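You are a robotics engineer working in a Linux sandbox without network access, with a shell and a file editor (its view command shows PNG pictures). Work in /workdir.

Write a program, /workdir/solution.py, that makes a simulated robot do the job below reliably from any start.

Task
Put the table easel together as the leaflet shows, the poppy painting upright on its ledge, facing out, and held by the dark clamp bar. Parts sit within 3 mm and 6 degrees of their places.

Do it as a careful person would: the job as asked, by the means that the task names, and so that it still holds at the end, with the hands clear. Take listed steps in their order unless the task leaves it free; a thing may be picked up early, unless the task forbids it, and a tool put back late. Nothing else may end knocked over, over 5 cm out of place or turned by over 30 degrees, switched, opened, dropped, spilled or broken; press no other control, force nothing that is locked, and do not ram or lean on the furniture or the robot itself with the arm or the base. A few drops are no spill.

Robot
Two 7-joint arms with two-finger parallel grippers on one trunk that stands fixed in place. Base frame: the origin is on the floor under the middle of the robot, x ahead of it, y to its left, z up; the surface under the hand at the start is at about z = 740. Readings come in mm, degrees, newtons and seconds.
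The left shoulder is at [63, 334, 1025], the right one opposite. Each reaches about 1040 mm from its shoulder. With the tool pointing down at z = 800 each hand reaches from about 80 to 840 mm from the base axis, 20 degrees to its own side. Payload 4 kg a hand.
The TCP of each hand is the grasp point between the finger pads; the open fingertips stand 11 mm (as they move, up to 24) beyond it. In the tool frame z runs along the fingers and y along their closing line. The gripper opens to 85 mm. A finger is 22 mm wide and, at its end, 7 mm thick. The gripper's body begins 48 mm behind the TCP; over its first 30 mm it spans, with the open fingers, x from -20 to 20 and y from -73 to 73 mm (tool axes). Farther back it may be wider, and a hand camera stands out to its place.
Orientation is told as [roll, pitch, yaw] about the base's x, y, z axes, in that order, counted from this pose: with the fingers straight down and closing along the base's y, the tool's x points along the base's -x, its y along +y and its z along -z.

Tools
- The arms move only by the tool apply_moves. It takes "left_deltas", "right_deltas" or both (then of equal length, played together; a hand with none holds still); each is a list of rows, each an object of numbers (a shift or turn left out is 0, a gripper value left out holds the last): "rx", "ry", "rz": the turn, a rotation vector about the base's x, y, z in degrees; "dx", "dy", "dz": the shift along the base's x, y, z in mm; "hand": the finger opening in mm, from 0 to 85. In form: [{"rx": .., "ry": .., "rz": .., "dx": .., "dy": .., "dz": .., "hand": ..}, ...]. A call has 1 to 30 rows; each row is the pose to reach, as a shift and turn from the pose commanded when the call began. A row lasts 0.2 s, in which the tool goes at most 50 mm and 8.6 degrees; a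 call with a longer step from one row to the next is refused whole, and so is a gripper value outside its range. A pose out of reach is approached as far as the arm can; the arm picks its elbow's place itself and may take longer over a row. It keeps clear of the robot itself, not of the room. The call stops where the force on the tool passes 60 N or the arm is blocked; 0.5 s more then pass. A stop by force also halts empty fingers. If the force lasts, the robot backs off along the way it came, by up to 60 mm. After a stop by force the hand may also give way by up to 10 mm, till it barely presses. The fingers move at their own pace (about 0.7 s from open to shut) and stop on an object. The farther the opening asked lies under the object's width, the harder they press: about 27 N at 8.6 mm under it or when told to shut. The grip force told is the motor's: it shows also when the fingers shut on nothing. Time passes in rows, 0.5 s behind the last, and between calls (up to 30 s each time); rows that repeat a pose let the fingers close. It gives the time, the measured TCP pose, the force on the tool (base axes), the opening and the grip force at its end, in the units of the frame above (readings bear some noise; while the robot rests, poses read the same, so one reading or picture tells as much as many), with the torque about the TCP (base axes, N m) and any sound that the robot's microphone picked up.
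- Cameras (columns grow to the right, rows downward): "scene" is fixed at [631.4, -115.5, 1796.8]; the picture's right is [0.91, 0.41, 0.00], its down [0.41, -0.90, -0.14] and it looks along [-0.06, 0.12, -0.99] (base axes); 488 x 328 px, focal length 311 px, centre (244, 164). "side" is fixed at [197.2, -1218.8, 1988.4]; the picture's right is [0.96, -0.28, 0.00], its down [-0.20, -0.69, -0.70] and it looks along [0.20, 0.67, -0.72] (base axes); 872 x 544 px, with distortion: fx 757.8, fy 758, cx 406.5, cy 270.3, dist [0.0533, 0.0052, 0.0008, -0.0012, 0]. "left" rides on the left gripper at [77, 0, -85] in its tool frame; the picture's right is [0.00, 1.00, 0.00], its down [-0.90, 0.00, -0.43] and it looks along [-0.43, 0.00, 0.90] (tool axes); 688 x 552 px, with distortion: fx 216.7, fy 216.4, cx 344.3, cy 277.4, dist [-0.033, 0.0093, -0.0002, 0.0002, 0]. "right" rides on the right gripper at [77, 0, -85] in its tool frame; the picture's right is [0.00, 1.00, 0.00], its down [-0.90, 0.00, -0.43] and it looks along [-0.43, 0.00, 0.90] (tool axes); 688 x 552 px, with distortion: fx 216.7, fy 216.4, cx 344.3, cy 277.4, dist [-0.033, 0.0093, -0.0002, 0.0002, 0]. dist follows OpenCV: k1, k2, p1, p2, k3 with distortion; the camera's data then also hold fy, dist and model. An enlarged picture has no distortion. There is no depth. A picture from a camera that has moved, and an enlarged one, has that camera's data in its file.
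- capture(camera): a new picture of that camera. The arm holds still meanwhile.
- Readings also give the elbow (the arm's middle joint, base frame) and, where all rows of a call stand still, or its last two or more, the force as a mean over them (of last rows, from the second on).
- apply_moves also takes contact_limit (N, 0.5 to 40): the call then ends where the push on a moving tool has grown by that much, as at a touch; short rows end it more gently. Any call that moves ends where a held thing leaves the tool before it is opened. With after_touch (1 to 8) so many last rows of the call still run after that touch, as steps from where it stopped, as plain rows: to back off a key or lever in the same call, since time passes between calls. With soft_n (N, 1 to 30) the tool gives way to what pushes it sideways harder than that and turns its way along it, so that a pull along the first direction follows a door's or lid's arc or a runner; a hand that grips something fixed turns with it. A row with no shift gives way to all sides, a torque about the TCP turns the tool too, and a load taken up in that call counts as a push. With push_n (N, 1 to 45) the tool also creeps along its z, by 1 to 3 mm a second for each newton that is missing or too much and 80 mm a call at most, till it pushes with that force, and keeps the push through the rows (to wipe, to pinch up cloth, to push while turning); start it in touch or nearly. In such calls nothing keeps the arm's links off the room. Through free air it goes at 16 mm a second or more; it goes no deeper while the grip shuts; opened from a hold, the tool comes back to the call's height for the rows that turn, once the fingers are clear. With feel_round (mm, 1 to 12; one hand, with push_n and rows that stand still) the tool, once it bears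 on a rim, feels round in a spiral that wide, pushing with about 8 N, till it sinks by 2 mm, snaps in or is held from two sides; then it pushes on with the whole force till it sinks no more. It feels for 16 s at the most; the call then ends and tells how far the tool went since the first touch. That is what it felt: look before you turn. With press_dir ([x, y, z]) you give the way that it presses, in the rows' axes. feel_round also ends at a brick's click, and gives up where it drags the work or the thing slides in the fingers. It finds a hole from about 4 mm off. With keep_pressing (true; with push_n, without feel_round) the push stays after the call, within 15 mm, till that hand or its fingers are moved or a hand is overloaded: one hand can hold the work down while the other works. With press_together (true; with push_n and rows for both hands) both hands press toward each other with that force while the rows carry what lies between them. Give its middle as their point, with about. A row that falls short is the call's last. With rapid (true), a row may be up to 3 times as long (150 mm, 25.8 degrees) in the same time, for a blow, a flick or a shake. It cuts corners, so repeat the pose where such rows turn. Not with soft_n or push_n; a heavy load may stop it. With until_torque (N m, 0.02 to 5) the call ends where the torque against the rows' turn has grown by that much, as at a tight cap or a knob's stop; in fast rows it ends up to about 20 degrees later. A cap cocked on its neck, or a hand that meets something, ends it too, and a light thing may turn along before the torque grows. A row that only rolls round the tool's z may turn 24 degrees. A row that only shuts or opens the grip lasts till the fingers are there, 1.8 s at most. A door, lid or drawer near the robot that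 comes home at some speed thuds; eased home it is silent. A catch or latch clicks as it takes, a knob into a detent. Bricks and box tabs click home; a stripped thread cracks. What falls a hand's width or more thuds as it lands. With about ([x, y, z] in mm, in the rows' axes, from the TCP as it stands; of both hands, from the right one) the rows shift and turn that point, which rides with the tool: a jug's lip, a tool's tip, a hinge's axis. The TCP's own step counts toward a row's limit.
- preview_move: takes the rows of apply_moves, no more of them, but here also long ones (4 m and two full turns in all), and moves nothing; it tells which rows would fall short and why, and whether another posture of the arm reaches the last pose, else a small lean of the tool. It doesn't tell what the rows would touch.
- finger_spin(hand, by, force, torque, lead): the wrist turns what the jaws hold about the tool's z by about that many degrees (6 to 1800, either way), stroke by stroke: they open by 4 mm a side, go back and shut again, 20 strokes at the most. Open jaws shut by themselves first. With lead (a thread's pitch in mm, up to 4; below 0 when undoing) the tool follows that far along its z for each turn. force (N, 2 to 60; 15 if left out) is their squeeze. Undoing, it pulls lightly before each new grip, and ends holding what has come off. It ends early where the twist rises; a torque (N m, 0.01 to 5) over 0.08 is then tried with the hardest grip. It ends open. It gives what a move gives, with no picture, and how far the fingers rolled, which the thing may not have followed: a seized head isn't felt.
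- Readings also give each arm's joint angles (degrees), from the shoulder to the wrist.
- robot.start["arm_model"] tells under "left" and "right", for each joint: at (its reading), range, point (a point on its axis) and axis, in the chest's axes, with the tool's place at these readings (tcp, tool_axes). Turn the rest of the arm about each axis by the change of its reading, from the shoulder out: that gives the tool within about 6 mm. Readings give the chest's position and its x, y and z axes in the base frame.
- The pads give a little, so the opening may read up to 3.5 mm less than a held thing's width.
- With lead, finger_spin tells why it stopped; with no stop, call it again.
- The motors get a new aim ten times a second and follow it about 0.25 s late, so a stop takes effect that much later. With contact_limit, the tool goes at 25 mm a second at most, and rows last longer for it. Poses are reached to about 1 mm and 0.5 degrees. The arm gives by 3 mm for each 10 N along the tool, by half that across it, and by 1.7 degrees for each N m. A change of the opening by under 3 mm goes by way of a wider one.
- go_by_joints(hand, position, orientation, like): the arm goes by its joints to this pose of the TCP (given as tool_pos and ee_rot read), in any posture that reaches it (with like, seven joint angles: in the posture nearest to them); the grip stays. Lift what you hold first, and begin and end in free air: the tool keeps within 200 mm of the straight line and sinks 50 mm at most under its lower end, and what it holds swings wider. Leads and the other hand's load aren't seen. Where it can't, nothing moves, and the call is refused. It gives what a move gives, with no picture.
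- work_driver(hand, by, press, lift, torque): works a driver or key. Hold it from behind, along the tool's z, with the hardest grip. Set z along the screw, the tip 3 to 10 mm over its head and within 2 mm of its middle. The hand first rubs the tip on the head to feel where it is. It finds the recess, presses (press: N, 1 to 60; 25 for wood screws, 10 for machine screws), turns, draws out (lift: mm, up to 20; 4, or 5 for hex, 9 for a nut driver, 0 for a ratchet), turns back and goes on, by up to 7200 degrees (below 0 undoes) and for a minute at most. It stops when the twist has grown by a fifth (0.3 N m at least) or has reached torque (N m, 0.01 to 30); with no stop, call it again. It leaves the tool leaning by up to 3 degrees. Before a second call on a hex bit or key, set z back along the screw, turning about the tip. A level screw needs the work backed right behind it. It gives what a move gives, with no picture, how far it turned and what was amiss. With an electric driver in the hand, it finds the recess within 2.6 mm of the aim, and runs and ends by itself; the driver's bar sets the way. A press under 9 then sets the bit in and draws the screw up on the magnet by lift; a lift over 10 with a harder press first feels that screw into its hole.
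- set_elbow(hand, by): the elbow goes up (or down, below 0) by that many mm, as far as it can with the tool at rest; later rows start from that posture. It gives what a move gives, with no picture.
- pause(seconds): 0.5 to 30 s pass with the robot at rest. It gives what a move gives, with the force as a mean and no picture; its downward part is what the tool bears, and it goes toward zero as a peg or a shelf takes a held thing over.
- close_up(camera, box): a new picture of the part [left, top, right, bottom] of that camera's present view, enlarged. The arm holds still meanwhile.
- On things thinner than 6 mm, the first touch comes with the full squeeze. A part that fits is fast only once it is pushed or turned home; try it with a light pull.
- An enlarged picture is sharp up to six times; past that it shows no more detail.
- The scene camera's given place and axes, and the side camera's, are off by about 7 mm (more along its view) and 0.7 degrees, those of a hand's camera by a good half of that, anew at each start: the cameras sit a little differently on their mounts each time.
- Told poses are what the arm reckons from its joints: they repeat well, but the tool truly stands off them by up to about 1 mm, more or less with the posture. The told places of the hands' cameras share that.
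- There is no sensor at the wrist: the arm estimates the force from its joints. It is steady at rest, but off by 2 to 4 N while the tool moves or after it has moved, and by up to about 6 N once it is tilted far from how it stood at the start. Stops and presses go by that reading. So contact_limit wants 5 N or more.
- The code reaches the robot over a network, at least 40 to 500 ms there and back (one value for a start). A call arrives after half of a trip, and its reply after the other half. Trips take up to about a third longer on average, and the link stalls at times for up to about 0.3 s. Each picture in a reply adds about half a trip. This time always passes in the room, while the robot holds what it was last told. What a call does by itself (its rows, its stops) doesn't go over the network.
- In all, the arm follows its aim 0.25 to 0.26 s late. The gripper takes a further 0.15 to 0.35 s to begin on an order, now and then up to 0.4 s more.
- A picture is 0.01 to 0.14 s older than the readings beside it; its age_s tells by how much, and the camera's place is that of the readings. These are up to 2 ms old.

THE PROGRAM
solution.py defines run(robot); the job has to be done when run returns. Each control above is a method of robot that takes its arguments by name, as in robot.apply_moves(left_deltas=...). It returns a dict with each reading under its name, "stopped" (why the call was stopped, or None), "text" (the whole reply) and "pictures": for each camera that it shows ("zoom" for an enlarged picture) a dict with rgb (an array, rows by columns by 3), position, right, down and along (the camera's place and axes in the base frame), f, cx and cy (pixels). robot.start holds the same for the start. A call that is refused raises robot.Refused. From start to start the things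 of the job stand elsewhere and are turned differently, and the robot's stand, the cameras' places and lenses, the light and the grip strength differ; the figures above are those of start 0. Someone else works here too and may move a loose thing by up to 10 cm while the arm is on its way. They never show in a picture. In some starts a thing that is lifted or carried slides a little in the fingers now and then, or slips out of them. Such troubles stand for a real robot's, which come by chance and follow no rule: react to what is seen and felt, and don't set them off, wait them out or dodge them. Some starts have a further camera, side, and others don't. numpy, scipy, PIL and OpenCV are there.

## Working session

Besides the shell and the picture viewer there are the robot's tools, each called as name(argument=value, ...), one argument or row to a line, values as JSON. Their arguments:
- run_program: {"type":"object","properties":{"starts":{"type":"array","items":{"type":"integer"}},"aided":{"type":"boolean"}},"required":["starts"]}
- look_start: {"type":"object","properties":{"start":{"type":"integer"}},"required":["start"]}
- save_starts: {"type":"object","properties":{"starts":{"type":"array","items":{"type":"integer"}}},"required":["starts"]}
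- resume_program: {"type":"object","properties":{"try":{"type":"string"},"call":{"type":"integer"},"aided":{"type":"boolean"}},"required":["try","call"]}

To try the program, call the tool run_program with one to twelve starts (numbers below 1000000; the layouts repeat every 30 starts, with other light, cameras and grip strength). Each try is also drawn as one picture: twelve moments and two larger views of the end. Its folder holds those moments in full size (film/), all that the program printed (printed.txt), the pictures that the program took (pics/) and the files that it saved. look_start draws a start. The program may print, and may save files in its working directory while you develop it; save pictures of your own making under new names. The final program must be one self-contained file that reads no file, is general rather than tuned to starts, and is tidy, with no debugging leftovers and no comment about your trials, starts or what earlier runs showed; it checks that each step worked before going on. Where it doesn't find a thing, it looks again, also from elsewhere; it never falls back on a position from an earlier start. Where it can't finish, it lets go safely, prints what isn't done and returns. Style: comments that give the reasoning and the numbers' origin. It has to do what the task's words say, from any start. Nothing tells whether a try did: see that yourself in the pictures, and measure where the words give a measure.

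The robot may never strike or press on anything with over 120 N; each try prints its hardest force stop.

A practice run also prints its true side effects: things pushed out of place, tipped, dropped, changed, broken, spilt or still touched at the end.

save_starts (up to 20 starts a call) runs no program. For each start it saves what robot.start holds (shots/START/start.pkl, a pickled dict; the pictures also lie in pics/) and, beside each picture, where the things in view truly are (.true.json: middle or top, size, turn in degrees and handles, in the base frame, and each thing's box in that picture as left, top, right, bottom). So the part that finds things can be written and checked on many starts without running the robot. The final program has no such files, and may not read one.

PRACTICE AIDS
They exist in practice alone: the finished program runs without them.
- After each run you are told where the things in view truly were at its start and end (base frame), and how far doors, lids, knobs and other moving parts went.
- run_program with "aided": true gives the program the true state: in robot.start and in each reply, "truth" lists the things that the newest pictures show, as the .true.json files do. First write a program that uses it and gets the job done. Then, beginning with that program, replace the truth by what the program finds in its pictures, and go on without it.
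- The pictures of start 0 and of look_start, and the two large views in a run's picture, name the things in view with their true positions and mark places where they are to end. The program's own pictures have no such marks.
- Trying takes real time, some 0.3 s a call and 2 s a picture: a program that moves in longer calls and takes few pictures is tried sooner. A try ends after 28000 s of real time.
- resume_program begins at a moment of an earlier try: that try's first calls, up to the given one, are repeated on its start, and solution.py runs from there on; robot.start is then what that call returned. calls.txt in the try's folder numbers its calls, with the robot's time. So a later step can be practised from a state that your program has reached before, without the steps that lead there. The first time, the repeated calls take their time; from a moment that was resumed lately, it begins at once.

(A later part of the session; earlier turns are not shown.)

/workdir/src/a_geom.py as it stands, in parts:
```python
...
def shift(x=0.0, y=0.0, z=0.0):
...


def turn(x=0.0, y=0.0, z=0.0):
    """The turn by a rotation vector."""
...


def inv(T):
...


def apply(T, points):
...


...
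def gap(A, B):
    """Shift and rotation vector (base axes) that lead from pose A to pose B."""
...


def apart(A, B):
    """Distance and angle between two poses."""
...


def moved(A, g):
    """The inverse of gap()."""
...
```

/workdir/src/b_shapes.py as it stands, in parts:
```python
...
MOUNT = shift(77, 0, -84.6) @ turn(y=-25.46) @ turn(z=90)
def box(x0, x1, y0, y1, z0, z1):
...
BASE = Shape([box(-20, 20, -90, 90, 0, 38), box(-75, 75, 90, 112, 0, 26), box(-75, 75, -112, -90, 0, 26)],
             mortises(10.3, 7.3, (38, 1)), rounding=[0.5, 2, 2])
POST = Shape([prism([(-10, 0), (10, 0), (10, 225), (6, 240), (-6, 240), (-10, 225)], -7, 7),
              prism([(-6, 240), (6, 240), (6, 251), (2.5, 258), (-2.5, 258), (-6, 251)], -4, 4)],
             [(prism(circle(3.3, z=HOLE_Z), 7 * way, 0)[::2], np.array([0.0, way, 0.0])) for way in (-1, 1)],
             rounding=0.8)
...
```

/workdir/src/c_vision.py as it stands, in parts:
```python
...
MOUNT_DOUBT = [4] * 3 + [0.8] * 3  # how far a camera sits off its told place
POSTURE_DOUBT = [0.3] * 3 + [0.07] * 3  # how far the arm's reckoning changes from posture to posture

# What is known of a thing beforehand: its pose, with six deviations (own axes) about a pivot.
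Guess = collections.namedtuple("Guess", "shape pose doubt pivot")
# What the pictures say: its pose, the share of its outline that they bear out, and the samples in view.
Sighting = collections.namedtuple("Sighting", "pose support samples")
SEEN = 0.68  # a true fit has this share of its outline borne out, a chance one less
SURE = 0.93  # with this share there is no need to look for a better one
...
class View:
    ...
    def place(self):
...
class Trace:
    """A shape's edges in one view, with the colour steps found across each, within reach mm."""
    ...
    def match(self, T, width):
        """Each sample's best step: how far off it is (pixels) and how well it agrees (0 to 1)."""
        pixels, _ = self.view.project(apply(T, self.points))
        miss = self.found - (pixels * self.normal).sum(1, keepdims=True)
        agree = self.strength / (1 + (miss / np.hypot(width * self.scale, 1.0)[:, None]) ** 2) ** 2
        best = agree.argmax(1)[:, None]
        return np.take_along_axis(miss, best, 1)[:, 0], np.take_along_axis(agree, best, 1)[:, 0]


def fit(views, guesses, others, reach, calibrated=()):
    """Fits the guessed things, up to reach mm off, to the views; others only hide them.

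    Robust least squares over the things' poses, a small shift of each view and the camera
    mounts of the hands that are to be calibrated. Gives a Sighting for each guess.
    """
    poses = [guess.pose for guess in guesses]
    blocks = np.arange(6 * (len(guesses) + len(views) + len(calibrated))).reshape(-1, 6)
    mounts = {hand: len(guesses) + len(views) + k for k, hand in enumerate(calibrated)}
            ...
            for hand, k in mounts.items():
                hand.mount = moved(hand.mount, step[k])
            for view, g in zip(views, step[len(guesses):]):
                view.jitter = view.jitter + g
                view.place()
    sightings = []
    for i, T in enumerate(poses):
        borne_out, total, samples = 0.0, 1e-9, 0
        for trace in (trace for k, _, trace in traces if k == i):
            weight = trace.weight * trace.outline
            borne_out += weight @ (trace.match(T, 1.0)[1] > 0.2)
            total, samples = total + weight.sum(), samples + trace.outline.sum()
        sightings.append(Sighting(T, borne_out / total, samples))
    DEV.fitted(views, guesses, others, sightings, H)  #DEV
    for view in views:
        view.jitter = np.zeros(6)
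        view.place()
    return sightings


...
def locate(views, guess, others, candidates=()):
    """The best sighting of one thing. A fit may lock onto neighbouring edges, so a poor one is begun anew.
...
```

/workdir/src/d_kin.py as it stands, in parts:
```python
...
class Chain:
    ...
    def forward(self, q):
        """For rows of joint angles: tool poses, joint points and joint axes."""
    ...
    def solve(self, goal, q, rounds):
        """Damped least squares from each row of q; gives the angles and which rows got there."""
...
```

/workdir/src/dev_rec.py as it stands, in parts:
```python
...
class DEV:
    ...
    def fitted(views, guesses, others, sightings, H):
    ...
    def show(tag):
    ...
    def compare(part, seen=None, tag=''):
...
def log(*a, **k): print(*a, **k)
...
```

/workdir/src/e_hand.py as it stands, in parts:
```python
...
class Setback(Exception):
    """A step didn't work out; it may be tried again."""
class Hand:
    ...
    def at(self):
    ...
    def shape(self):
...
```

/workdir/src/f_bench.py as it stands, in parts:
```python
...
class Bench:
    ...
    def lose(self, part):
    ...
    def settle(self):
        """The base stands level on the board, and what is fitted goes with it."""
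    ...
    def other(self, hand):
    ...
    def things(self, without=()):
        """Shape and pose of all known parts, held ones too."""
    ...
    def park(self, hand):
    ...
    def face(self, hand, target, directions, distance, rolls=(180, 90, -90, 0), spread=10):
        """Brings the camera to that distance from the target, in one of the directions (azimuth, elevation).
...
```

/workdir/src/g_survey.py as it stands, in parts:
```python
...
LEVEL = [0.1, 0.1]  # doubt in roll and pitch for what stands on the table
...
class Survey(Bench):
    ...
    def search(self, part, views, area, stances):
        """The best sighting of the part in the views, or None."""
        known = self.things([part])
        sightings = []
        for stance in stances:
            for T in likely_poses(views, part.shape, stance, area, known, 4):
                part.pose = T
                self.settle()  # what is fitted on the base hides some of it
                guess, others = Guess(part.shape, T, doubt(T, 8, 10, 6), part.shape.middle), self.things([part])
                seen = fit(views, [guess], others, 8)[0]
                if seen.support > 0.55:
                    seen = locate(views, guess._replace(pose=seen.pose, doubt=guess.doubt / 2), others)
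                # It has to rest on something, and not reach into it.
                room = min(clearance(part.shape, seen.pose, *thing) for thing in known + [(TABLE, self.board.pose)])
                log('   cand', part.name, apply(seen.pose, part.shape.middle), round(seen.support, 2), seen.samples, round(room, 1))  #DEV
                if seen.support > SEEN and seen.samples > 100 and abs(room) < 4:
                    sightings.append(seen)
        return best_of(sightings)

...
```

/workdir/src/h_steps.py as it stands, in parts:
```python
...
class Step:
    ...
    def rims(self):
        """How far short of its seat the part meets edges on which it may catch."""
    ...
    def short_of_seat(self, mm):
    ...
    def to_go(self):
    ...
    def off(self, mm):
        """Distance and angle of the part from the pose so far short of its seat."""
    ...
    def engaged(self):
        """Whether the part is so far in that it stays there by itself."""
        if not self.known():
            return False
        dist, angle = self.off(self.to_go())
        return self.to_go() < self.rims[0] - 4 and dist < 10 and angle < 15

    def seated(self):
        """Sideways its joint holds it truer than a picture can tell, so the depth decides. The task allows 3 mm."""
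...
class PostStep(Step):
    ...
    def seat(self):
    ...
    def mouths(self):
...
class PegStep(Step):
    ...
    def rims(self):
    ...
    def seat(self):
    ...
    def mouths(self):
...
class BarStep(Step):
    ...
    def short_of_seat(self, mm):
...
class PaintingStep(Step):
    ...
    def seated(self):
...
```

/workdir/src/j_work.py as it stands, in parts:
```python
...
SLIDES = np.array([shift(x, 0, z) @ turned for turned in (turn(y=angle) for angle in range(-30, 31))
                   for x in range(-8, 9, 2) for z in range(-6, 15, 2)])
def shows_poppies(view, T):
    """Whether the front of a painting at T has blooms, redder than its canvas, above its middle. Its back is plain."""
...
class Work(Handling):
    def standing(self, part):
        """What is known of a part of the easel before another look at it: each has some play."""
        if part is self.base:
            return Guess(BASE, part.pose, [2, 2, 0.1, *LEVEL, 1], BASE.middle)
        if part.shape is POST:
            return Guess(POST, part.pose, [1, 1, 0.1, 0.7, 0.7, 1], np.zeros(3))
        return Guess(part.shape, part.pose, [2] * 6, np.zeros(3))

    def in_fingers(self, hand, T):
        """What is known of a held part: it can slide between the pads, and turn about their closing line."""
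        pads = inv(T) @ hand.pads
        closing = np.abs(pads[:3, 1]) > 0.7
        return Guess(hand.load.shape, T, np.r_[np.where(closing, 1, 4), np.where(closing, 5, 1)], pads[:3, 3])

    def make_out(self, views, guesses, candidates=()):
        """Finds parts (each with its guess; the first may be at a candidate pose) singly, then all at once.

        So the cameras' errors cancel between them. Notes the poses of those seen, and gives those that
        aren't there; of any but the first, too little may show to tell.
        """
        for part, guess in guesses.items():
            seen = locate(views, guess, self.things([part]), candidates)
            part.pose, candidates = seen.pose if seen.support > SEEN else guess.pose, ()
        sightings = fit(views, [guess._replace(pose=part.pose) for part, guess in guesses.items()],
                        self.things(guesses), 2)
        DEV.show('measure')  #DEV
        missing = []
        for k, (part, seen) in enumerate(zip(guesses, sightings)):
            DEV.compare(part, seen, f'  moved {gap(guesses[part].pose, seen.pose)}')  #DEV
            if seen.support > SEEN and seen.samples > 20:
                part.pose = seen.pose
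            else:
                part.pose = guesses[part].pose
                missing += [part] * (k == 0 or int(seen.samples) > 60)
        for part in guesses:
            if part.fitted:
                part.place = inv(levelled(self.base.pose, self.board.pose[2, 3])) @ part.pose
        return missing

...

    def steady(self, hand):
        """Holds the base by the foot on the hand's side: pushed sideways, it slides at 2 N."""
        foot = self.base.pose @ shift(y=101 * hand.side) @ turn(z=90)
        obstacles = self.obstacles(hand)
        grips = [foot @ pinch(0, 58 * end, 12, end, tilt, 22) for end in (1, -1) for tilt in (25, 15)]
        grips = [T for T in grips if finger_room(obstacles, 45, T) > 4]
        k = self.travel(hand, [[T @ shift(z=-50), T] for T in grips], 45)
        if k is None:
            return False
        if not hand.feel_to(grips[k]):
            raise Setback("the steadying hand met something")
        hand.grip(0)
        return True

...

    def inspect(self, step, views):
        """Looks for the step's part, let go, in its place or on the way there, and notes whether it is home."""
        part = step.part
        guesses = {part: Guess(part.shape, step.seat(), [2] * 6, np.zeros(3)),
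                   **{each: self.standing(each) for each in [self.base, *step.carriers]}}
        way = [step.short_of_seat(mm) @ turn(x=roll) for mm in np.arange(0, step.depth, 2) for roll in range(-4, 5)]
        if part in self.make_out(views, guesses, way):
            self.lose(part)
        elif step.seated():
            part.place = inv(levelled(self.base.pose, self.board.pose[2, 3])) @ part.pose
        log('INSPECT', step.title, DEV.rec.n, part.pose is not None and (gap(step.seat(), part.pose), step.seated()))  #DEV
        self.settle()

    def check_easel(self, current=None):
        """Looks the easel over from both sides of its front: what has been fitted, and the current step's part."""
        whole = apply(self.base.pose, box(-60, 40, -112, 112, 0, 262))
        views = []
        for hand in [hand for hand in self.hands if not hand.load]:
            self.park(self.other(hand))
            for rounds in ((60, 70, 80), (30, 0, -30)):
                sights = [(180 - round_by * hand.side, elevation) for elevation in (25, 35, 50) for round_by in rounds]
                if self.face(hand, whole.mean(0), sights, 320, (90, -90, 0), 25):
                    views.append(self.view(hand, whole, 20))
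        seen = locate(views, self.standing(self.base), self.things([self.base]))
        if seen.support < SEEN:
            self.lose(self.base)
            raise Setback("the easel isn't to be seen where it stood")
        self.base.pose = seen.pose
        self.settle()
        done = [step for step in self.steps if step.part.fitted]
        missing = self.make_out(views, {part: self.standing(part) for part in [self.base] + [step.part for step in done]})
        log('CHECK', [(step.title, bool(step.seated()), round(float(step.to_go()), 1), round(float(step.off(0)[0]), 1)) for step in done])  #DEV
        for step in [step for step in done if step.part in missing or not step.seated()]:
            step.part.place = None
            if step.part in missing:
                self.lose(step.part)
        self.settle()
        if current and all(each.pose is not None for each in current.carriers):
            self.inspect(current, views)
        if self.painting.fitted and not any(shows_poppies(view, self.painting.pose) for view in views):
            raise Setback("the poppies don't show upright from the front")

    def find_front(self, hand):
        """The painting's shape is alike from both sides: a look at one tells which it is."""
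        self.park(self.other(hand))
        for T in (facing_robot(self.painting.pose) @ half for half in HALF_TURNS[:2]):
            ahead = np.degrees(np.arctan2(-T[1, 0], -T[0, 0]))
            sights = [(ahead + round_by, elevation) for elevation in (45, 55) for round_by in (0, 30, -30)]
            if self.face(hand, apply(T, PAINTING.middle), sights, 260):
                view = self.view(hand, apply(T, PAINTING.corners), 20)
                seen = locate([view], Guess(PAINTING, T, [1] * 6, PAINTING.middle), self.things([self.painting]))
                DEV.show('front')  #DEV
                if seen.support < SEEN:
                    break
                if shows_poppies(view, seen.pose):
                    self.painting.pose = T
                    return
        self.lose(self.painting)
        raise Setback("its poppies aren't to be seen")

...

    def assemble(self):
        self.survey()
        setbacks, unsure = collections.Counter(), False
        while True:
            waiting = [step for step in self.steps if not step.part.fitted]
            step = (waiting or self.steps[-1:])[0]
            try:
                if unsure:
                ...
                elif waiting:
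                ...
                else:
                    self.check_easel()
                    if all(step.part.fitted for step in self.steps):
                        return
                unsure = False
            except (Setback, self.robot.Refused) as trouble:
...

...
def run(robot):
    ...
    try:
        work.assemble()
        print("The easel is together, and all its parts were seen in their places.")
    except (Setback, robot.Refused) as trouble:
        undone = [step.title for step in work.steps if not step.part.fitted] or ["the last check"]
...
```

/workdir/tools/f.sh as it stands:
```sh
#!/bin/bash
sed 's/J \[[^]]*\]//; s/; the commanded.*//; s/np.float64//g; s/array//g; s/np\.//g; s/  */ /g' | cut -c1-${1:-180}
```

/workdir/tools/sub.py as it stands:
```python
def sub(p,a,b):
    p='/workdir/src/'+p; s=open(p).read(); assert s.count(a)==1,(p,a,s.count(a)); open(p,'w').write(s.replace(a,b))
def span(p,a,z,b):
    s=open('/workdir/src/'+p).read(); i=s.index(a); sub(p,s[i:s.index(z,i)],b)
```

```bash
cd /workdir && timeout 100 python3 tools/replay.py 030_start5 from=275 measure > /tmp/o.txt; ls v/r_*; cat tools/dev.py
```

```text
v/r_293_measure.png
v/r_297_measure.png
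v/r_306_measure.png
v/r_319_measure.png
v/r_346_measure.png
v/r_406_measure.png
import pickle,time,sys,json,glob
for _f in sorted(glob.glob('/workdir/src/[a-z]_*.py')): exec(compile(open(_f).read(),_f,'exec'))
if 'run' not in globals(): run=None
RESUME=STOP=None
exec(open('/workdir/src/dev_rec.py').read())
def overlay(view,things,others=[],k=1,tag=''):
    im=cv2.resize(view.rgb.clip(0,255).astype(np.uint8),None,fx=k,fy=k,interpolation=cv2.INTER_CUBIC)
    for i,(s,T) in enumerate(things):
        w,p,o=visible_edges(view,s,T,others+things[:i]+things[i+1:])
        px=(view.project(apply(T,p))[0]+.5)*k-.5
        for q,oo in zip(px,o): cv2.circle(im,tuple(np.round(q*16).astype(int)),12,(0,255,0) if oo else (255,0,255),-1,cv2.LINE_AA,4)
    cv2.putText(im,tag,(5,18),0,.6,(0,255,255),2)
    return im
def mont(ims,cols,out):
    ims=list(ims);H=max(i.shape[0] for i in ims);W=max(i.shape[1] for i in ims)
    ims=[np.pad(i,((0,H-i.shape[0]),(0,W-i.shape[1]),(0,0))) for i in ims]
    while len(ims)%cols: ims.append(ims[0]*0)
    cv2.imwrite(out,np.vstack([np.hstack(ims[i:i+cols]) for i in range(0,len(ims),cols)])[...,::-1])
def truth(s):
    th={}
    for f in sorted(glob.glob(f'/workdir/shots/{s%30}/pics/*.true.json')):
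        for t in json.load(open(f))['things']: th[(t['name'],tuple(t['centre']))]=t
    return list(th.values())
```

View /workdir/v/r_297_measure.png

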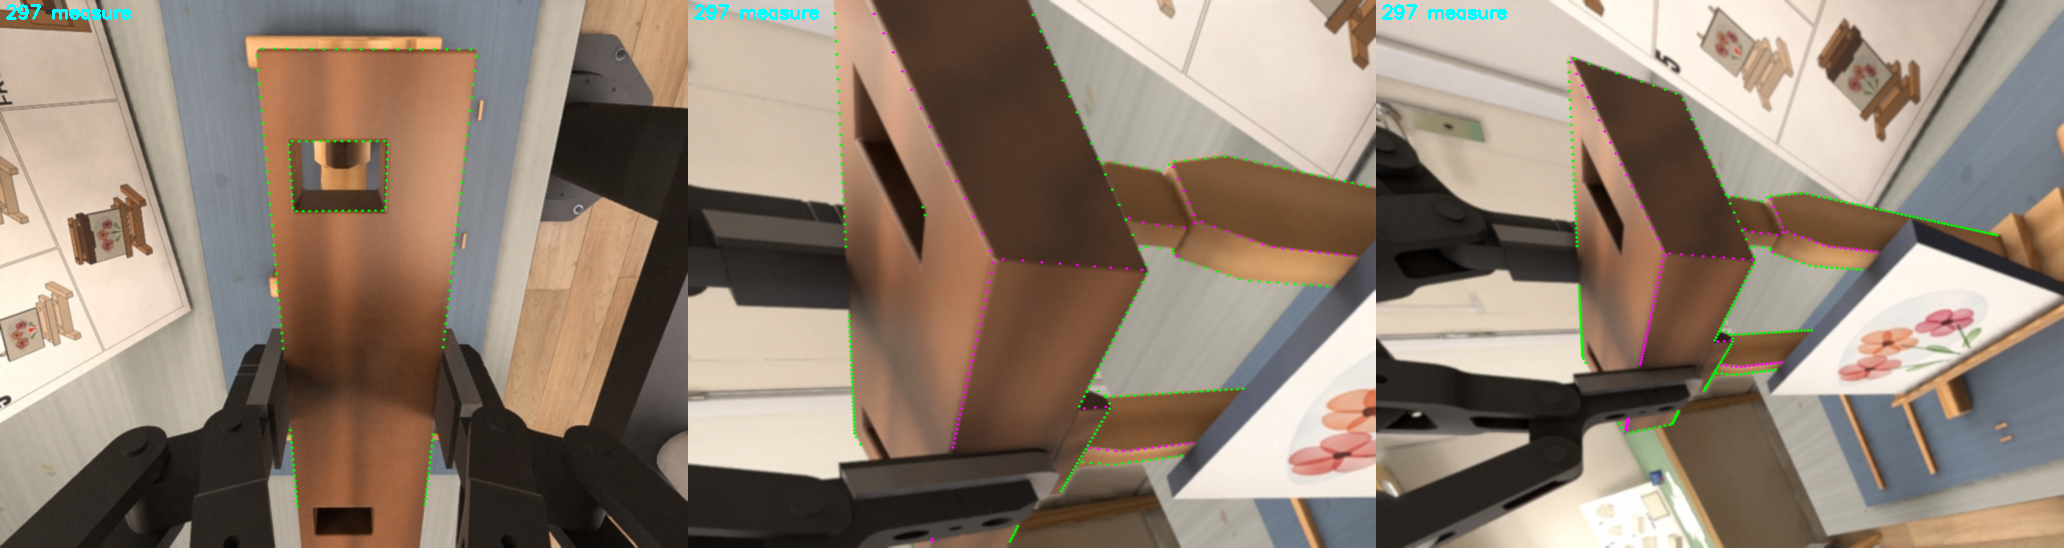

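View /workdir/v/r_346_measure.png

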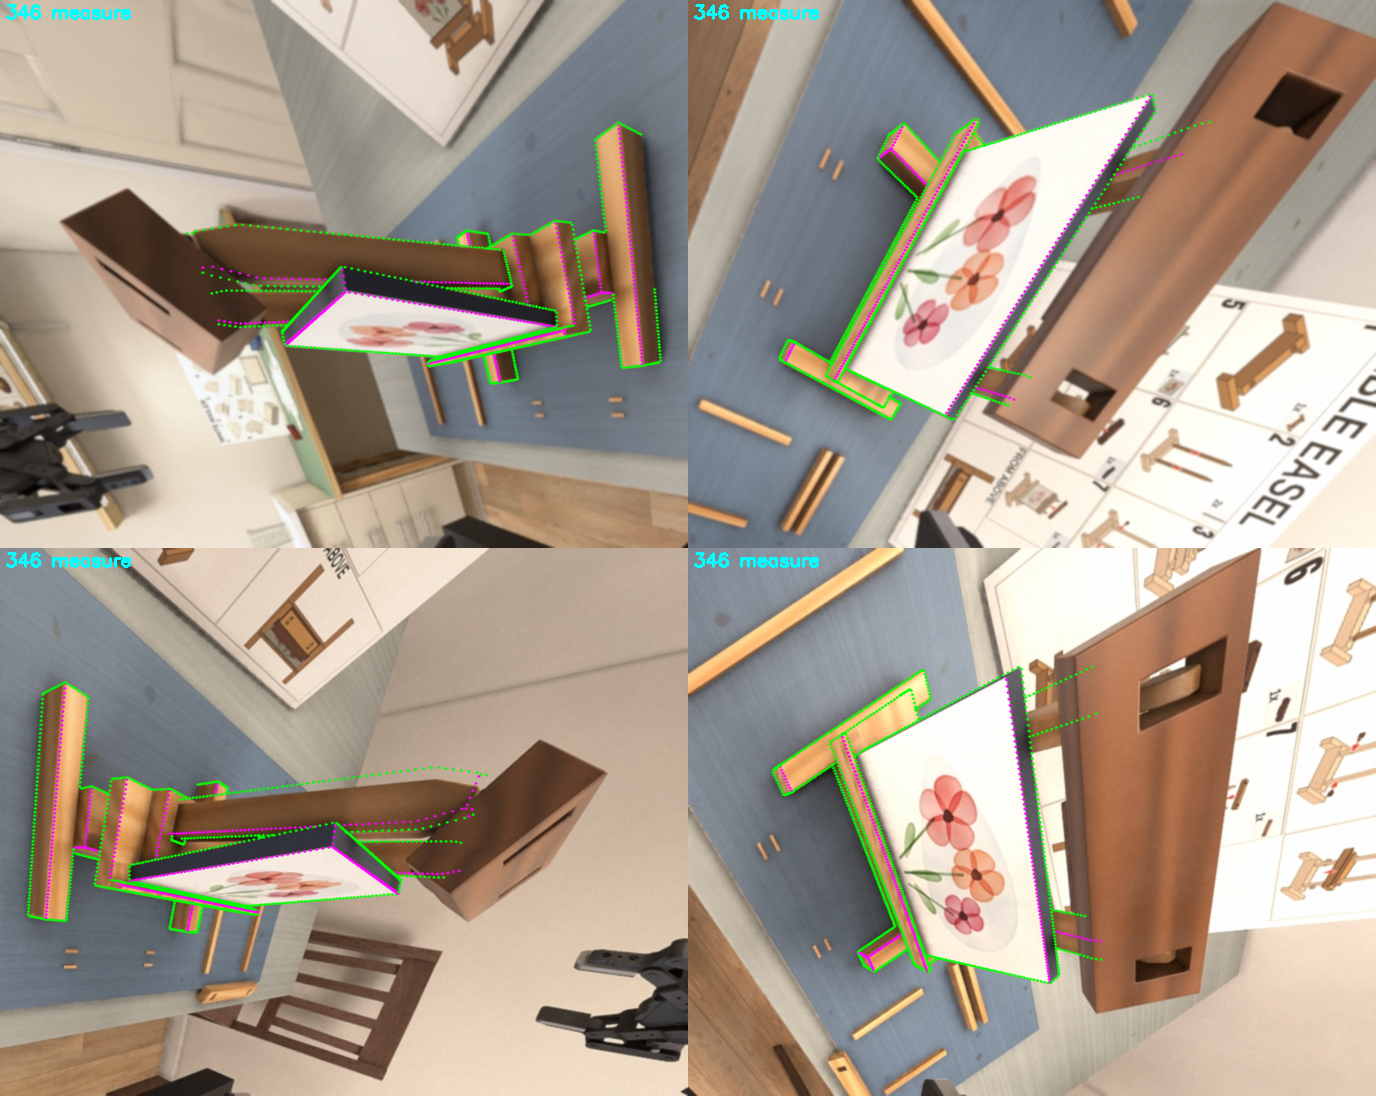

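```bash
cd /workdir && cp -r src src_bak030 && cat > /tmp/e.py <<'EOF'
exec(open('/workdir/tools/sub.py').read())
sub('c_vision.py','''# What is known of a thing beforehand: its pose, with six deviations (own axes) about a pivot.
Guess = collections.namedtuple("Guess", "shape pose doubt pivot")''',
'''# What is known of a thing beforehand: its pose, with six deviations (own axes) about a pivot.
# A rider goes along with the first thing of a fit, and its deviations are its play on that.
Guess = collections.namedtuple("Guess", "shape pose doubt pivot rider", defaults=[False])''')
span('c_vision.py','def fit(views','    sightings = []\n    for i, T in enumerate(poses)','''    def equations(self, T, pivot, width):
        """Weighted slopes and misses, for small moves of the thing, of this view and of the camera on its mount."""
        camera, tool_axes = self.view.camera, self.view.tool[:3, :3]
        miss, agree = self.match(T, width)
        points = apply(T, self.points)
        local = apply(inv(camera), points)
        slope = np.c_[self.normal, -(self.normal * local[:, :2]).sum(1) / local[:, 2]]
        slope = slope * self.scale[:, None] @ camera[:3, :3].T  # pixels a mm, base axes
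        spin, sway = (np.radians(np.cross(arm, slope)) for arm in (points - apply(T, pivot), camera[:3, 3] - points))
        weight = np.sqrt(self.weight * agree) / np.hypot(0.7, 0.3 * width * self.scale)
        return np.c_[slope, spin, -slope, sway, -slope @ tool_axes, sway @ tool_axes] * weight[:, None], miss * weight


def belief(miss, doubt, axes=np.eye(3), slopes=np.eye(6)):
    """Weighted slopes and misses that draw a pose to where it is believed to be."""
    weights = np.kron(np.eye(2), axes.T) / np.asarray(doubt, float)[:, None]
    return weights @ slopes, weights @ miss


def beliefs(guesses, poses):
    """For each guess: which poses it bears on, and its equations."""
    for i, (guess, T) in enumerate(zip(guesses, poses)):
        believed, drag = guess.pose @ shift(*guess.pivot), np.eye(6) * guess.rider
        if guess.rider:
            believed = poses[0] @ inv(guesses[0].pose) @ believed
            drag[:3, 3:] = np.radians(np.cross(np.eye(3), believed[:3, 3] - apply(poses[0], guesses[0].pivot))).T
        miss = gap(T @ shift(*guess.pivot), believed)
        yield [i, 0], belief(miss, guess.doubt, believed[:3, :3], np.c_[np.eye(6), -drag])


def least_squares(terms, count):
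    """Small moves for so many poses, from terms that each give some poses' numbers and their equations."""
    H, b = np.zeros((6 * count, 6 * count)), np.zeros(6 * count)
    for numbers, (slopes, misses) in terms:
        index = (6 * np.array(numbers)[:, None] + np.arange(6)).ravel()
        slopes = slopes[:, :len(index)]
        np.add.at(H, np.ix_(index, index), slopes.T @ slopes)
        np.add.at(b, index, slopes.T @ misses)
    return np.linalg.solve(H, b).reshape(-1, 6)


def fit(views, guesses, others, reach, calibrated=()):
    """Fits the guessed things, up to reach mm off, to the views; others only hide them.

    Robust least squares over the things' poses, a small shift of each view and the camera
    mounts of the hands that are to be calibrated. Gives a Sighting for each guess.
    """
    poses = [guess.pose for guess in guesses]
    number = {each: len(guesses) + k for k, each in enumerate([*views, *calibrated])}
    for width in [w for w in (16, 8, 4, 2) if w <= reach] + [1.0, 0.5]:
        placed = [(guess.shape, T) for guess, T in zip(guesses, poses)]
        traces = [(i, Trace(view, *placed[i], others + placed[:i] + placed[i + 1:], 1.5 * width + 0.5))
                  for i in range(len(guesses)) for view in views]
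        traces = [(i, trace) for i, trace in traces if len(trace.points)]
        for _ in range(4):
            terms = list(beliefs(guesses, poses))
            terms += [([number[view]], belief(-view.jitter, POSTURE_DOUBT)) for view in views]
            terms += [([number[hand]], belief(gap(hand.mount, MOUNT), MOUNT_DOUBT)) for hand in calibrated]
            terms += [([i] + [number[each] for each in (trace.view, trace.view.hand) if each in number],
                       trace.equations(poses[i], guesses[i].pivot, width)) for i, trace in traces]
            step = least_squares(terms, len(guesses) + len(number))
            poses = [moved(T @ shift(*guess.pivot), g) @ inv(shift(*guess.pivot))
                     for guess, T, g in zip(guesses, poses, step)]
            for hand in calibrated:
                hand.mount = moved(hand.mount, step[number[hand]])
            for view in views:
                view.jitter = view.jitter + step[number[view]]
                view.place()
''')
sub('c_vision.py','''np.take_along_axis(agree, best, 1)[:, 0]


    def equations''','''np.take_along_axis(agree, best, 1)[:, 0]

    def equations''')
sub('c_vision.py','for trace in (trace for k, _, trace in traces if k == i):','for trace in (trace for k, trace in traces if k == i):')
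sub('c_vision.py','DEV.fitted(views, guesses, others, sightings, H)','DEV.fitted(views, guesses, others, sightings, None)')

span('j_work.py','    def standing(self, part):','    def in_fingers','''    def standing(self, parts):
        """What is known of the base, and of the given parts in it, before another look at them."""
        guesses = {self.base: Guess(BASE, self.base.pose, [2, 2, 0.1, *LEVEL, 1], BASE.middle)}
        for step in [step for step in self.steps if step.part in parts]:
            if step.part.shape is POST:
                # It has 0.3 mm of play in its socket, and stands upright until the ledge's weight tips it forward.
                guesses[step.part] = Guess(POST, step.seat(), [0.25, 0.25, 0.4, 0.15, 0.6, 1], np.zeros(3), True)
            else:
                guesses[step.part] = Guess(step.part.shape, step.part.pose, [1.5] * 6, np.zeros(3), True)
        return guesses

''')
span('j_work.py','    def make_out(','    def steady','''    def make_out(self, views, guesses):
        """Fits parts (each with its guess) all at once, so that the cameras' errors cancel between them.

        Notes their poses. Gives whether each is there, leaving out those of which too little shows to tell.
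        """
        def merit(sightings):
            return np.mean([seen.support for seen in sightings if seen.samples > 20] or [0])

        sightings = fit(views, list(guesses.values()), self.things(guesses), 4)
        if merit(sightings) < SURE:
            others = [fit(views, list(guesses.values()), self.things(guesses), reach) for reach in (1, 16)]
            sightings = max([sightings] + [each for each in others if merit(each) > merit(sightings) + 0.02], key=merit)
        DEV.show('measure')  #DEV
        there = {}
        for part, seen in zip(guesses, sightings):
            DEV.compare(part, seen, f'  moved {gap(guesses[part].pose, seen.pose)}')  #DEV
            if seen.samples > (20 if seen.support > SEEN else 100):
                there[part] = seen.support > SEEN
            if there.get(part, True):
                part.pose = seen.pose
                if part.fitted:
                    part.place = inv(sightings[0].pose) @ part.pose
        return there

    def make_out_on(self, views, step, guess, candidates):
        """Finds the step's part, at its guess or a candidate pose, along with what carries it. Gives what isn't there."""
        seen = locate(views, guess, self.things([step.part]), candidates)
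        there = self.make_out(views, {**self.standing(step.carriers), step.part: guess._replace(pose=seen.pose)})
        return [part for part in [step.part, *step.carriers] if not there.get(part, part is not step.part)]

    def measure(self, hand, step, watchers):
        """Finds the held part and what it is to go on in the same pictures."""
        part, expected = hand.load, hand.at @ hand.hold
        views = [self.view(each, step.mouths(), 35) for each in watchers]
        views.append(self.view(watchers[-1], np.vstack([step.mouths(), apply(expected, part.shape.corners)]), 70))
        slid = hand.pads @ SLIDES @ inv(hand.pads) @ expected
        for each in self.make_out_on(views, step, self.in_fingers(hand, expected), slid):
            raise Setback(f"the {each.name} isn't to be seen where it should be")
        log('  rel', gap(step.seat(), part.pose))  #DEV
        hand.hold = inv(hand.at) @ part.pose

''')
span('j_work.py','    def inspect(','    def find_front','''    def inspect(self, step, views):
        """Looks for the step's part, let go, in its place or on the way there, and notes whether it is home."""
        part = step.part
        way = [step.short_of_seat(mm) @ turn(x=roll) for mm in np.arange(0, step.depth, 2) for roll in range(-4, 5)]
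        if part in self.make_out_on(views, step, Guess(part.shape, step.seat(), [2] * 6, np.zeros(3)), way):
            part.pose = None
        elif step.seated():
            part.place = inv(self.base.pose) @ part.pose
        log('INSPECT', step.title, DEV.rec.n, part.pose is not None and (gap(step.seat(), part.pose), step.seated()))  #DEV
        self.settle()

    def check_easel(self, current=None):
        """Looks the easel over from both sides of its front: what has been fitted, and the current step's part.

        Gives the steps that are amiss and can't be done again, because later parts cover theirs.
        """
        whole = apply(self.base.pose, box(-60, 40, -112, 112, 0, 262))
        views = []
        for hand in [hand for hand in self.hands if not hand.load]:
            self.park(self.other(hand))
            for rounds in ((60, 70, 80), (30, 0, -30)):
                sights = [(180 - round_by * hand.side, elevation) for elevation in (25, 35, 50) for round_by in rounds]
                if self.face(hand, whole.mean(0), sights, 320, (90, -90, 0), 25):
                    views.append(self.view(hand, whole, 20))
        seen = locate(views, self.standing([])[self.base], self.things([self.base]))
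        if seen.support < SEEN:
            self.lose(self.base)
            raise Setback("the easel isn't to be seen where it stood")
        self.base.pose = seen.pose
        self.settle()
        if current:
            self.inspect(current, views)
        done = [step for step in self.steps if step.part.fitted]
        there = self.make_out(views, self.standing([step.part for step in done]))
        log('CHECK', [(step.title, there.get(step.part), bool(step.seated()), round(float(step.to_go()), 1), round(float(step.off(0)[0]), 1)) for step in done])  #DEV
        if there.get(self.painting):
            there[self.painting] = any(shows_poppies(view, self.painting.pose) for view in views)
        amiss = [step for step in done if step.part in there and not (there[step.part] and step.seated())]
        while amiss and (amiss[-1] is done.pop() or not self.ledge.fitted):
            part = amiss.pop().part
            part.place = None
            if not there[part]:
                self.lose(part)
        self.settle()
        return amiss

''')
sub('j_work.py','''                    self.check_easel()
                    if all(step.part.fitted for step in self.steps):
                        return
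''','''                    amiss = self.check_easel()
                    if all(step.part.fitted for step in self.steps):
                        return amiss
''')
sub('j_work.py','''    def assemble(self):
''','''    def assemble(self):
        """Works through the steps. Gives those that the last check finds amiss."""
''')
sub('j_work.py','''        work.assemble()
        print("The easel is together, and all its parts were seen in their places.")
''','''        amiss = ", ".join(step.title for step in work.assemble())
        print(f"Not seen in place at the end: {amiss}." if amiss else "The easel is together and has been checked.")
''')
sub('h_steps.py','return self.to_go() < self.rims[0] - 4 and','return self.to_go() < self.rims[-1] - 4 and')
sub('g_survey.py','''                if seen.support > SEEN and seen.samples > 100 and abs(room) < 4:
''','''                twice = any(shape is part.shape and apart(T @ centre, seen.pose @ centre)[0] < 10 for shape, T in known)
                if seen.support > SEEN and seen.samples > 100 and abs(room) < 4 and not twice:
''')
sub('g_survey.py','''        known = self.things([part])
        sightings = []''','''        known, centre = self.things([part]), shift(*part.shape.middle)
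        sightings = []''')
EOF
python3 /tmp/e.py; grep -n "cand peg\|found peg" runs/030_start9*/dev.txt runs/030_start11*/dev.txt | bash tools/f.sh | cut -d: -f3- | head -40; export OMP_NUM_THREADS=1; timeout 500 python3 tools/replay.py 030_start5 from=48 | grep -v "^   #" | bash tools/f.sh 170 | head -150 | cut -c1-150 | grep "clamp\|post\|INSP\|The \|rel" | tail -42
```

```text
 cand peg [414.9 65.41 756.43] 1.0 38 0.6
 cand peg [414.55 167.86 752.37] 0.98 178 -2.7
 cand peg [411.72 63.8 749.16] 0.92 89 -4.0
 cand peg [417.47 62.85 745.43] 0.92 74 -4.3
found peg [414.55 167.86 752.37] [ 1.12 -3.31 -0.57] (0.98, 178) err [-0.45 1.86 -2.63]
 cand peg [414.9 65.41 756.43] 1.0 38 0.6
 cand peg [411.72 63.8 749.16] 0.92 89 -4.0
 cand peg [417.47 62.85 745.43] 0.92 74 -4.3
 cand peg [414.52 167.85 752.37] 0.98 178 -2.7
found peg [414.52 167.85 752.37] [ 0.93 1.08 -0.54] (0.98, 178) err [-0.48 1.85 -2.63]
 cand peg [314.78 -85.66 755.22] 0.93 186 -0.9
 cand peg [314.67 16.86 756.11] 0.94 189 -0.2
 cand peg [312.85 17.21 757.21] 0.81 185 -1.7
 cand peg [312.92 -85.48 759.05] 0.78 194 1.1
found peg [314.67 16.86 756.11] [-0.52 1.72 -0.05] (0.94, 189) err [-0.33 0.86 1.11]
 cand peg [314.78 -85.66 755.22] 0.93 186 -0.9
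 cand peg [312.92 -85.48 759.05] 0.78 194 1.1
 cand peg [318.43 -86.41 748.41] 0.88 89 -4.0
 cand peg [314.73 16.84 756.24] 0.96 166 -0.2
found peg [314.73 16.84 756.24] [-0.61 2.96 0.27] (0.96, 166) err [-0.27 0.84 1.24]
grasp left post 5 10 5
pick post [420.79 220.44 763.4 ] [ -0.77 126.66 127.19] (1.0, 168) err [0.79 1.44 0.4 ]
 moved [ 0.14 0.44 0.08 0.29 -0.4 -0.16] post [523.81 24.4 945.05] [ 0.27 -0.55 0.17] (1.0, 88) err [-0.19 -0.6 1.05]
 rel [-0.46 -0.35 63.87 0.33 -0.53 0.11]
 moved [ 0. 0.26 0.08 0.03 0.11 -0.01] post [526.1 25.82 921.35] [-0.17 0.47 0.46] (0.98, 158) err [0.1 0.82 0.35]
 rel [-0.25 0.25 40.05 -0.19 0.47 0.51]
 moved [-0.09 0.44 0.08 0.2 0.07 -0.2 ] post [525.11 26.42 881.96] [-0.55 -0.13 -0.4 ] (0.97, 147) err [0.11 0.42 0.96]
 rel [ 0.21 0.2 0.57 -0.63 -0.1 -0.38]
 moved [ 0.03 0.44 0.16 0.03 0.01 -0.03] post [525.36 25.39 881.78] [ 0.11 -0.03 0.01] (0.96, 213) err [0.36 0.39 0.78]
INSPECT left post 79 (([0.06, 0.01, 0.44, 0.07, 0.02, 0.02]), True_)
posture change right 0.46330797442127813 [-23.09 11.31 -14.73 86.39 2.88 82.66 98.27]
grasp right post 5 10 1
pick post [ 419.8 -289.44 763.7 ] [ 0.57 127. -126.98] (1.0, 166) err [-0.2 -0.44 0.7 ]
 moved [ 0.64 -0.22 -0.52 -0.24 -0.57 0.69] post [523.94 -92.28 946.13] [-1.69 -0.77 1.22] (0.99, 93) err [-1.06 -1.28 1.13]
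 rel [ 0.41 -0.24 64.95 -1.73 -0.81 1.44]
 moved [ 0.24 -0.06 -0.68 0.11 0.24 0.18] post [526.48 -96.24 921.64] [0.63 0.8 0.08] (0.98, 161) err [ 0.48 -2.24 0.64]
 rel [-0.5 0.86 40.4 0.53 0.74 0.13]
 moved [ 0.75 -0.5 -0.22 -0.39 -0.41 0.55] post [524.6 -96.03 882.32] [-0.07 -0.28 1.02] (0.96, 151) err [-0.4 -1.03 1.32]
 rel [-0.06 -0.49 0.84 -0.01 -0.43 1.09]
 moved [ 0.08 0.29 -0.28 0.01 0.05 1.02] post [525.06 -95.78 882.26] [-0.14 0.05 1.16] (0.94, 214) err [ 0.06 -0.78 1.26]
INSPECT right post 114 (([-0.21, -0.86, 0.82, -0.13, -0.07, 1.28]), True_)
 moved [-0.67 0.57 0.85 0.22 0.13 1.24] post [525. 24.85 882.07] [0.22 0.13 1.13] (0.99, 110) err [ 0. -0.15 1.07]
 rel [ 1.53 31.79 -2.38 4.4 -1.53 0.09]
 moved [ 0.25 -0.4 0.63 0.05 0.26 0.98] post [525.29 24.59 882.11] [0.21 0.14 1.09] (0.99, 105) err [ 0.29 -0.41 1.11]
 rel [ 0.71 24.2 0.24 -0.12 -1.76 -0.12]
 moved [ 0.39 -2.09 -0.18 -0. 0.54 -1.06] post [526.15 22.71 881.36] [ 0.16 0.36 -0.71] (0.96, 69) err [0.15 0.71 0.36]
 rel [ 0.18 -0.09 0.46 -0.84 -2.16 3.28]
The left peg: the left arm fell short.
```

```bash
cd /workdir && sed -i "s|for _f in sorted(glob.glob('/workdir/src/\[a-z\]_\*.py')): exec(compile(open(_f).read(),_f,'exec'))|for _f in sorted(glob.glob('/workdir/src/[a-z]_*.py')): exec(compile(open(_f).read().replace(*(('dist > 5 or angle > 3','dist > 50') if 'lax' in sys.argv else ('',''))),_f,'exec'))|" tools/dev.py && export OMP_NUM_THREADS=1; (timeout 550 python3 tools/replay.py 030_start12 from=50 lax > /tmp/o12.txt &  timeout 550 python3 tools/replay.py 030_start5 from=240 lax > /tmp/o5.txt; wait); grep -v "^   #" /tmp/o5.txt | bash tools/f.sh 150 | tail -42; grep "INSP\|CHECK \|^The\|differs" /tmp/o12.txt | bash tools/f.sh 450
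```

```text
 moved [ 0.08 -0.18 0.25 -0.06 -0.77 -0.74] post [523.88 -94.47 881.65] [-0.19 -0.63 -0.83] (0.96, 230) err [-0.12 0.53 0.65]
 moved [-0.12 -0.2 0.08 0.11 -0.29 -0.08] ledge [508.94 -33.83 834.02] [-0.27 -2.67 0.08] (0.88, 450) err [-0.06 1.17 0.02]
 moved [ 0.07 0.07 0.23 -0. 0.05 0.01] painting [498.68 -34.5 893.79] [-0.09 9.15 -0.03] (0.98, 218) err [0.68 0.5 0.79]
INSPECT painting 275 (([ 1.22, -0.73, 0.52, -0.09, -0.08, -0.1 ]), True_)
CHECKPOINT 275 cpu 8
grasp clamp bar 5 10 2
pick clamp bar [615.08 216.74 764.32] [-0.16 -0.05 23.92] (1.0, 268) err [1.08 0.74 1.32]
 moved [-0.1 -0.08 -0.01 -0.04 -0.01 -0.03] base [525.24 -34.94 767.21] [-0.04 -0.01 -0.06] (0.88, 174) err [0.24 1.06 0.21]
 moved [-0.11 0.03 0.16 -0.18 -0.74 -0.76] post [523.61 25.56 881.37] [-0.17 -0.74 -0.8 ] (0.98, 128) err [-0.39 0.56 0.37]
 moved [-0.12 0.01 -0.24 -0.17 -0.52 -0.03] post [524. -94.48 880.98] [-0.17 -0.52 -0.06] (1.0, 152) err [ 0. 0.52 -0.02]
 moved [-0.05 -0.07 0.09 0. 0.02 -0.02] clamp bar [ 515.74 -32.74 1047.93] [ 0.12 -0.73 0.06] (0.98, 414) err [0.74 1.26 0.93]
 rel [-1.17 1.52 87.33 0.16 -0.72 -0.26]
 moved [ 0.06 0.22 -0.02 -0.02 -0.01 -0.02] base [525.3 -34.71 767.19] [-0.06 -0.02 -0.08] (0.93, 165) err [0.3 1.29 0.19]
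 moved [ 0.01 0.32 -0.02 -0.13 -0.66 -0.5 ] post [523.82 25.75 881.15] [-0.16 -0.66 -0.56] (0.93, 72) err [-0.18 0.75 0.15]
 moved [ 0.11 0.21 -0.27 -0.08 -0.53 -0.07] post [524.09 -94.47 880.98] [-0.12 -0.53 -0.13] (0.99, 131) err [ 0.09 0.53 -0.02]
 moved [ 0.06 0.04 0.12 0.01 -0.08 -0.01] clamp bar [ 516.64 -33.41 1023.74] [ 0.17 -0.65 0.02] (0.96, 445) err [0.64 1.59 0.74]
 rel [-0.48 0.79 63.25 0.23 -0.63 -0.19]
 peck 0 [0. 0. 0.] [ 0.32 2.97 -4.62 0.03 0.07 -1.25]
 peck 0 [0. 0. 0.] [ 1.05 0.78 -1.09 -0.77 -0.23 -1.13]
 peck 1 [0. 0. 0.] [ 0.67 1.43 -0.61 -0.27 -0.03 -0.83]
 moved [ 0.03 0.1 -0.01 -0.03 -0.03 0.1 ] base [525.32 -34.6 767.18] [-0.09 -0.05 0.02] (0.91, 141) err [0.32 1.4 0.18]
 moved [-0.16 0.19 -0.05 -0.11 -0.56 -0.44] post [523.91 25.84 881.08] [-0.16 -0.58 -0.51] (1.0, 34) err [-0.09 0.84 0.08]
 moved [ 0.14 0.11 -0.1 -0.06 -0.43 0.02] post [524.34 -94.35 881.15] [-0.12 -0.45 -0.05] (1.0, 95) err [0.34 1.65 0.15]
 moved [ 0.01 0.04 0.06 0.01 -0. 0. ] clamp bar [ 517.88 -31.85 1004.37] [ 0.13 0.31 -0.51] (0.98, 558) err [0.88 1.15 0.37]
 rel [ 0.36 2.19 43.73 0.22 0.35 -0.79]
 peck 2 [0. 0. 0.] [ 1.82 2.48 -0.42 -0.28 -0.15 -0.84]
 peck 3 [-0. -0.45 0. ] [ 1.52 2.42 -0.82 -0.18 -0.15 -0.84]
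 peck 4 [ 0. 0.45 -0. ] [ 0.64 3.02 0.36 0.62 0.05 -1.24]
 peck 5 [ 0.45 -0. 0. ] [ 0.94 2.92 0.36 0.62 0.05 -1.24]
 peck 6 [-0.45 0. -0. ] [ 0.58 3.22 0.27 0.62 -0.05 -1.24]
 moved [-0.03 -0. -0.02 -0.03 -0.01 -0.03] base [525.28 -34.59 767.16] [-0.12 -0.06 -0.01] (0.94, 139) err [0.28 1.41 0.16]
 moved [-0.08 0.08 -0.06 -0.11 -0.46 -0.53] post [524.08 25.91 881.02] [-0.2 -0.51 -0.51] (1.0, 36) err [0.08 0.91 0.02]
 moved [-0.05 0. -0.15 -0.07 -0.36 -0.01] post [524.4 -94.25 881.12] [-0.16 -0.4 0.01] (1.0, 96) err [0.4 0.75 0.12]
 moved [ 0.03 0.07 0.12 0.03 -0.03 0.01] clamp bar [ 517.57 -30.96 1004.09] [ 0.23 0.33 -0.86] (0.99, 547) err [0.57 1.04 0.09]
 rel [-0.14 2.92 43.49 0.36 0.39 -1.07]
 peck 7 [ 0.45 -0.45 0. ] [ 1.29 2.56 0.72 0.25 0.09 -1.11]
 peck 8 [-0.45 0.45 -0. ] [ 1.19 3.56 0.72 0.25 0.09 -1.11]
 peck 9 [ 0.45 0.45 -0. ] [ 1.39 2.96 0.52 0.25 0.09 -1.11]
 peck 10 [-0.45 -0.45 0. ] [ 0.53 2.66 0.73 0.25 -0.01 -1.11]
The clamp bar: it catches on an edge.
replay differs at 329: apply_moves / preview_move
cpu 14 real 13
INSPECT left post 78 (([ 0.03, -0.14, 0.98, -0.27, -0. , 0.13]), True_)
INSPECT right post 110 (([-0.28, -0.7 , 1. , -0.03, -0.14, 1. ]), True_)
INSPECT left peg 148 (([ 0.29, 0.46, 0.23, -2.28, -0.08, -0.08]), True_)
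INSPECT right peg 188 (([ 0.46, -0.57, -0.59, 3.07, -0.08, 0.21]), True_)
The ledge: the right arm fell short.
replay differs at 205: close_up / preview_move
```

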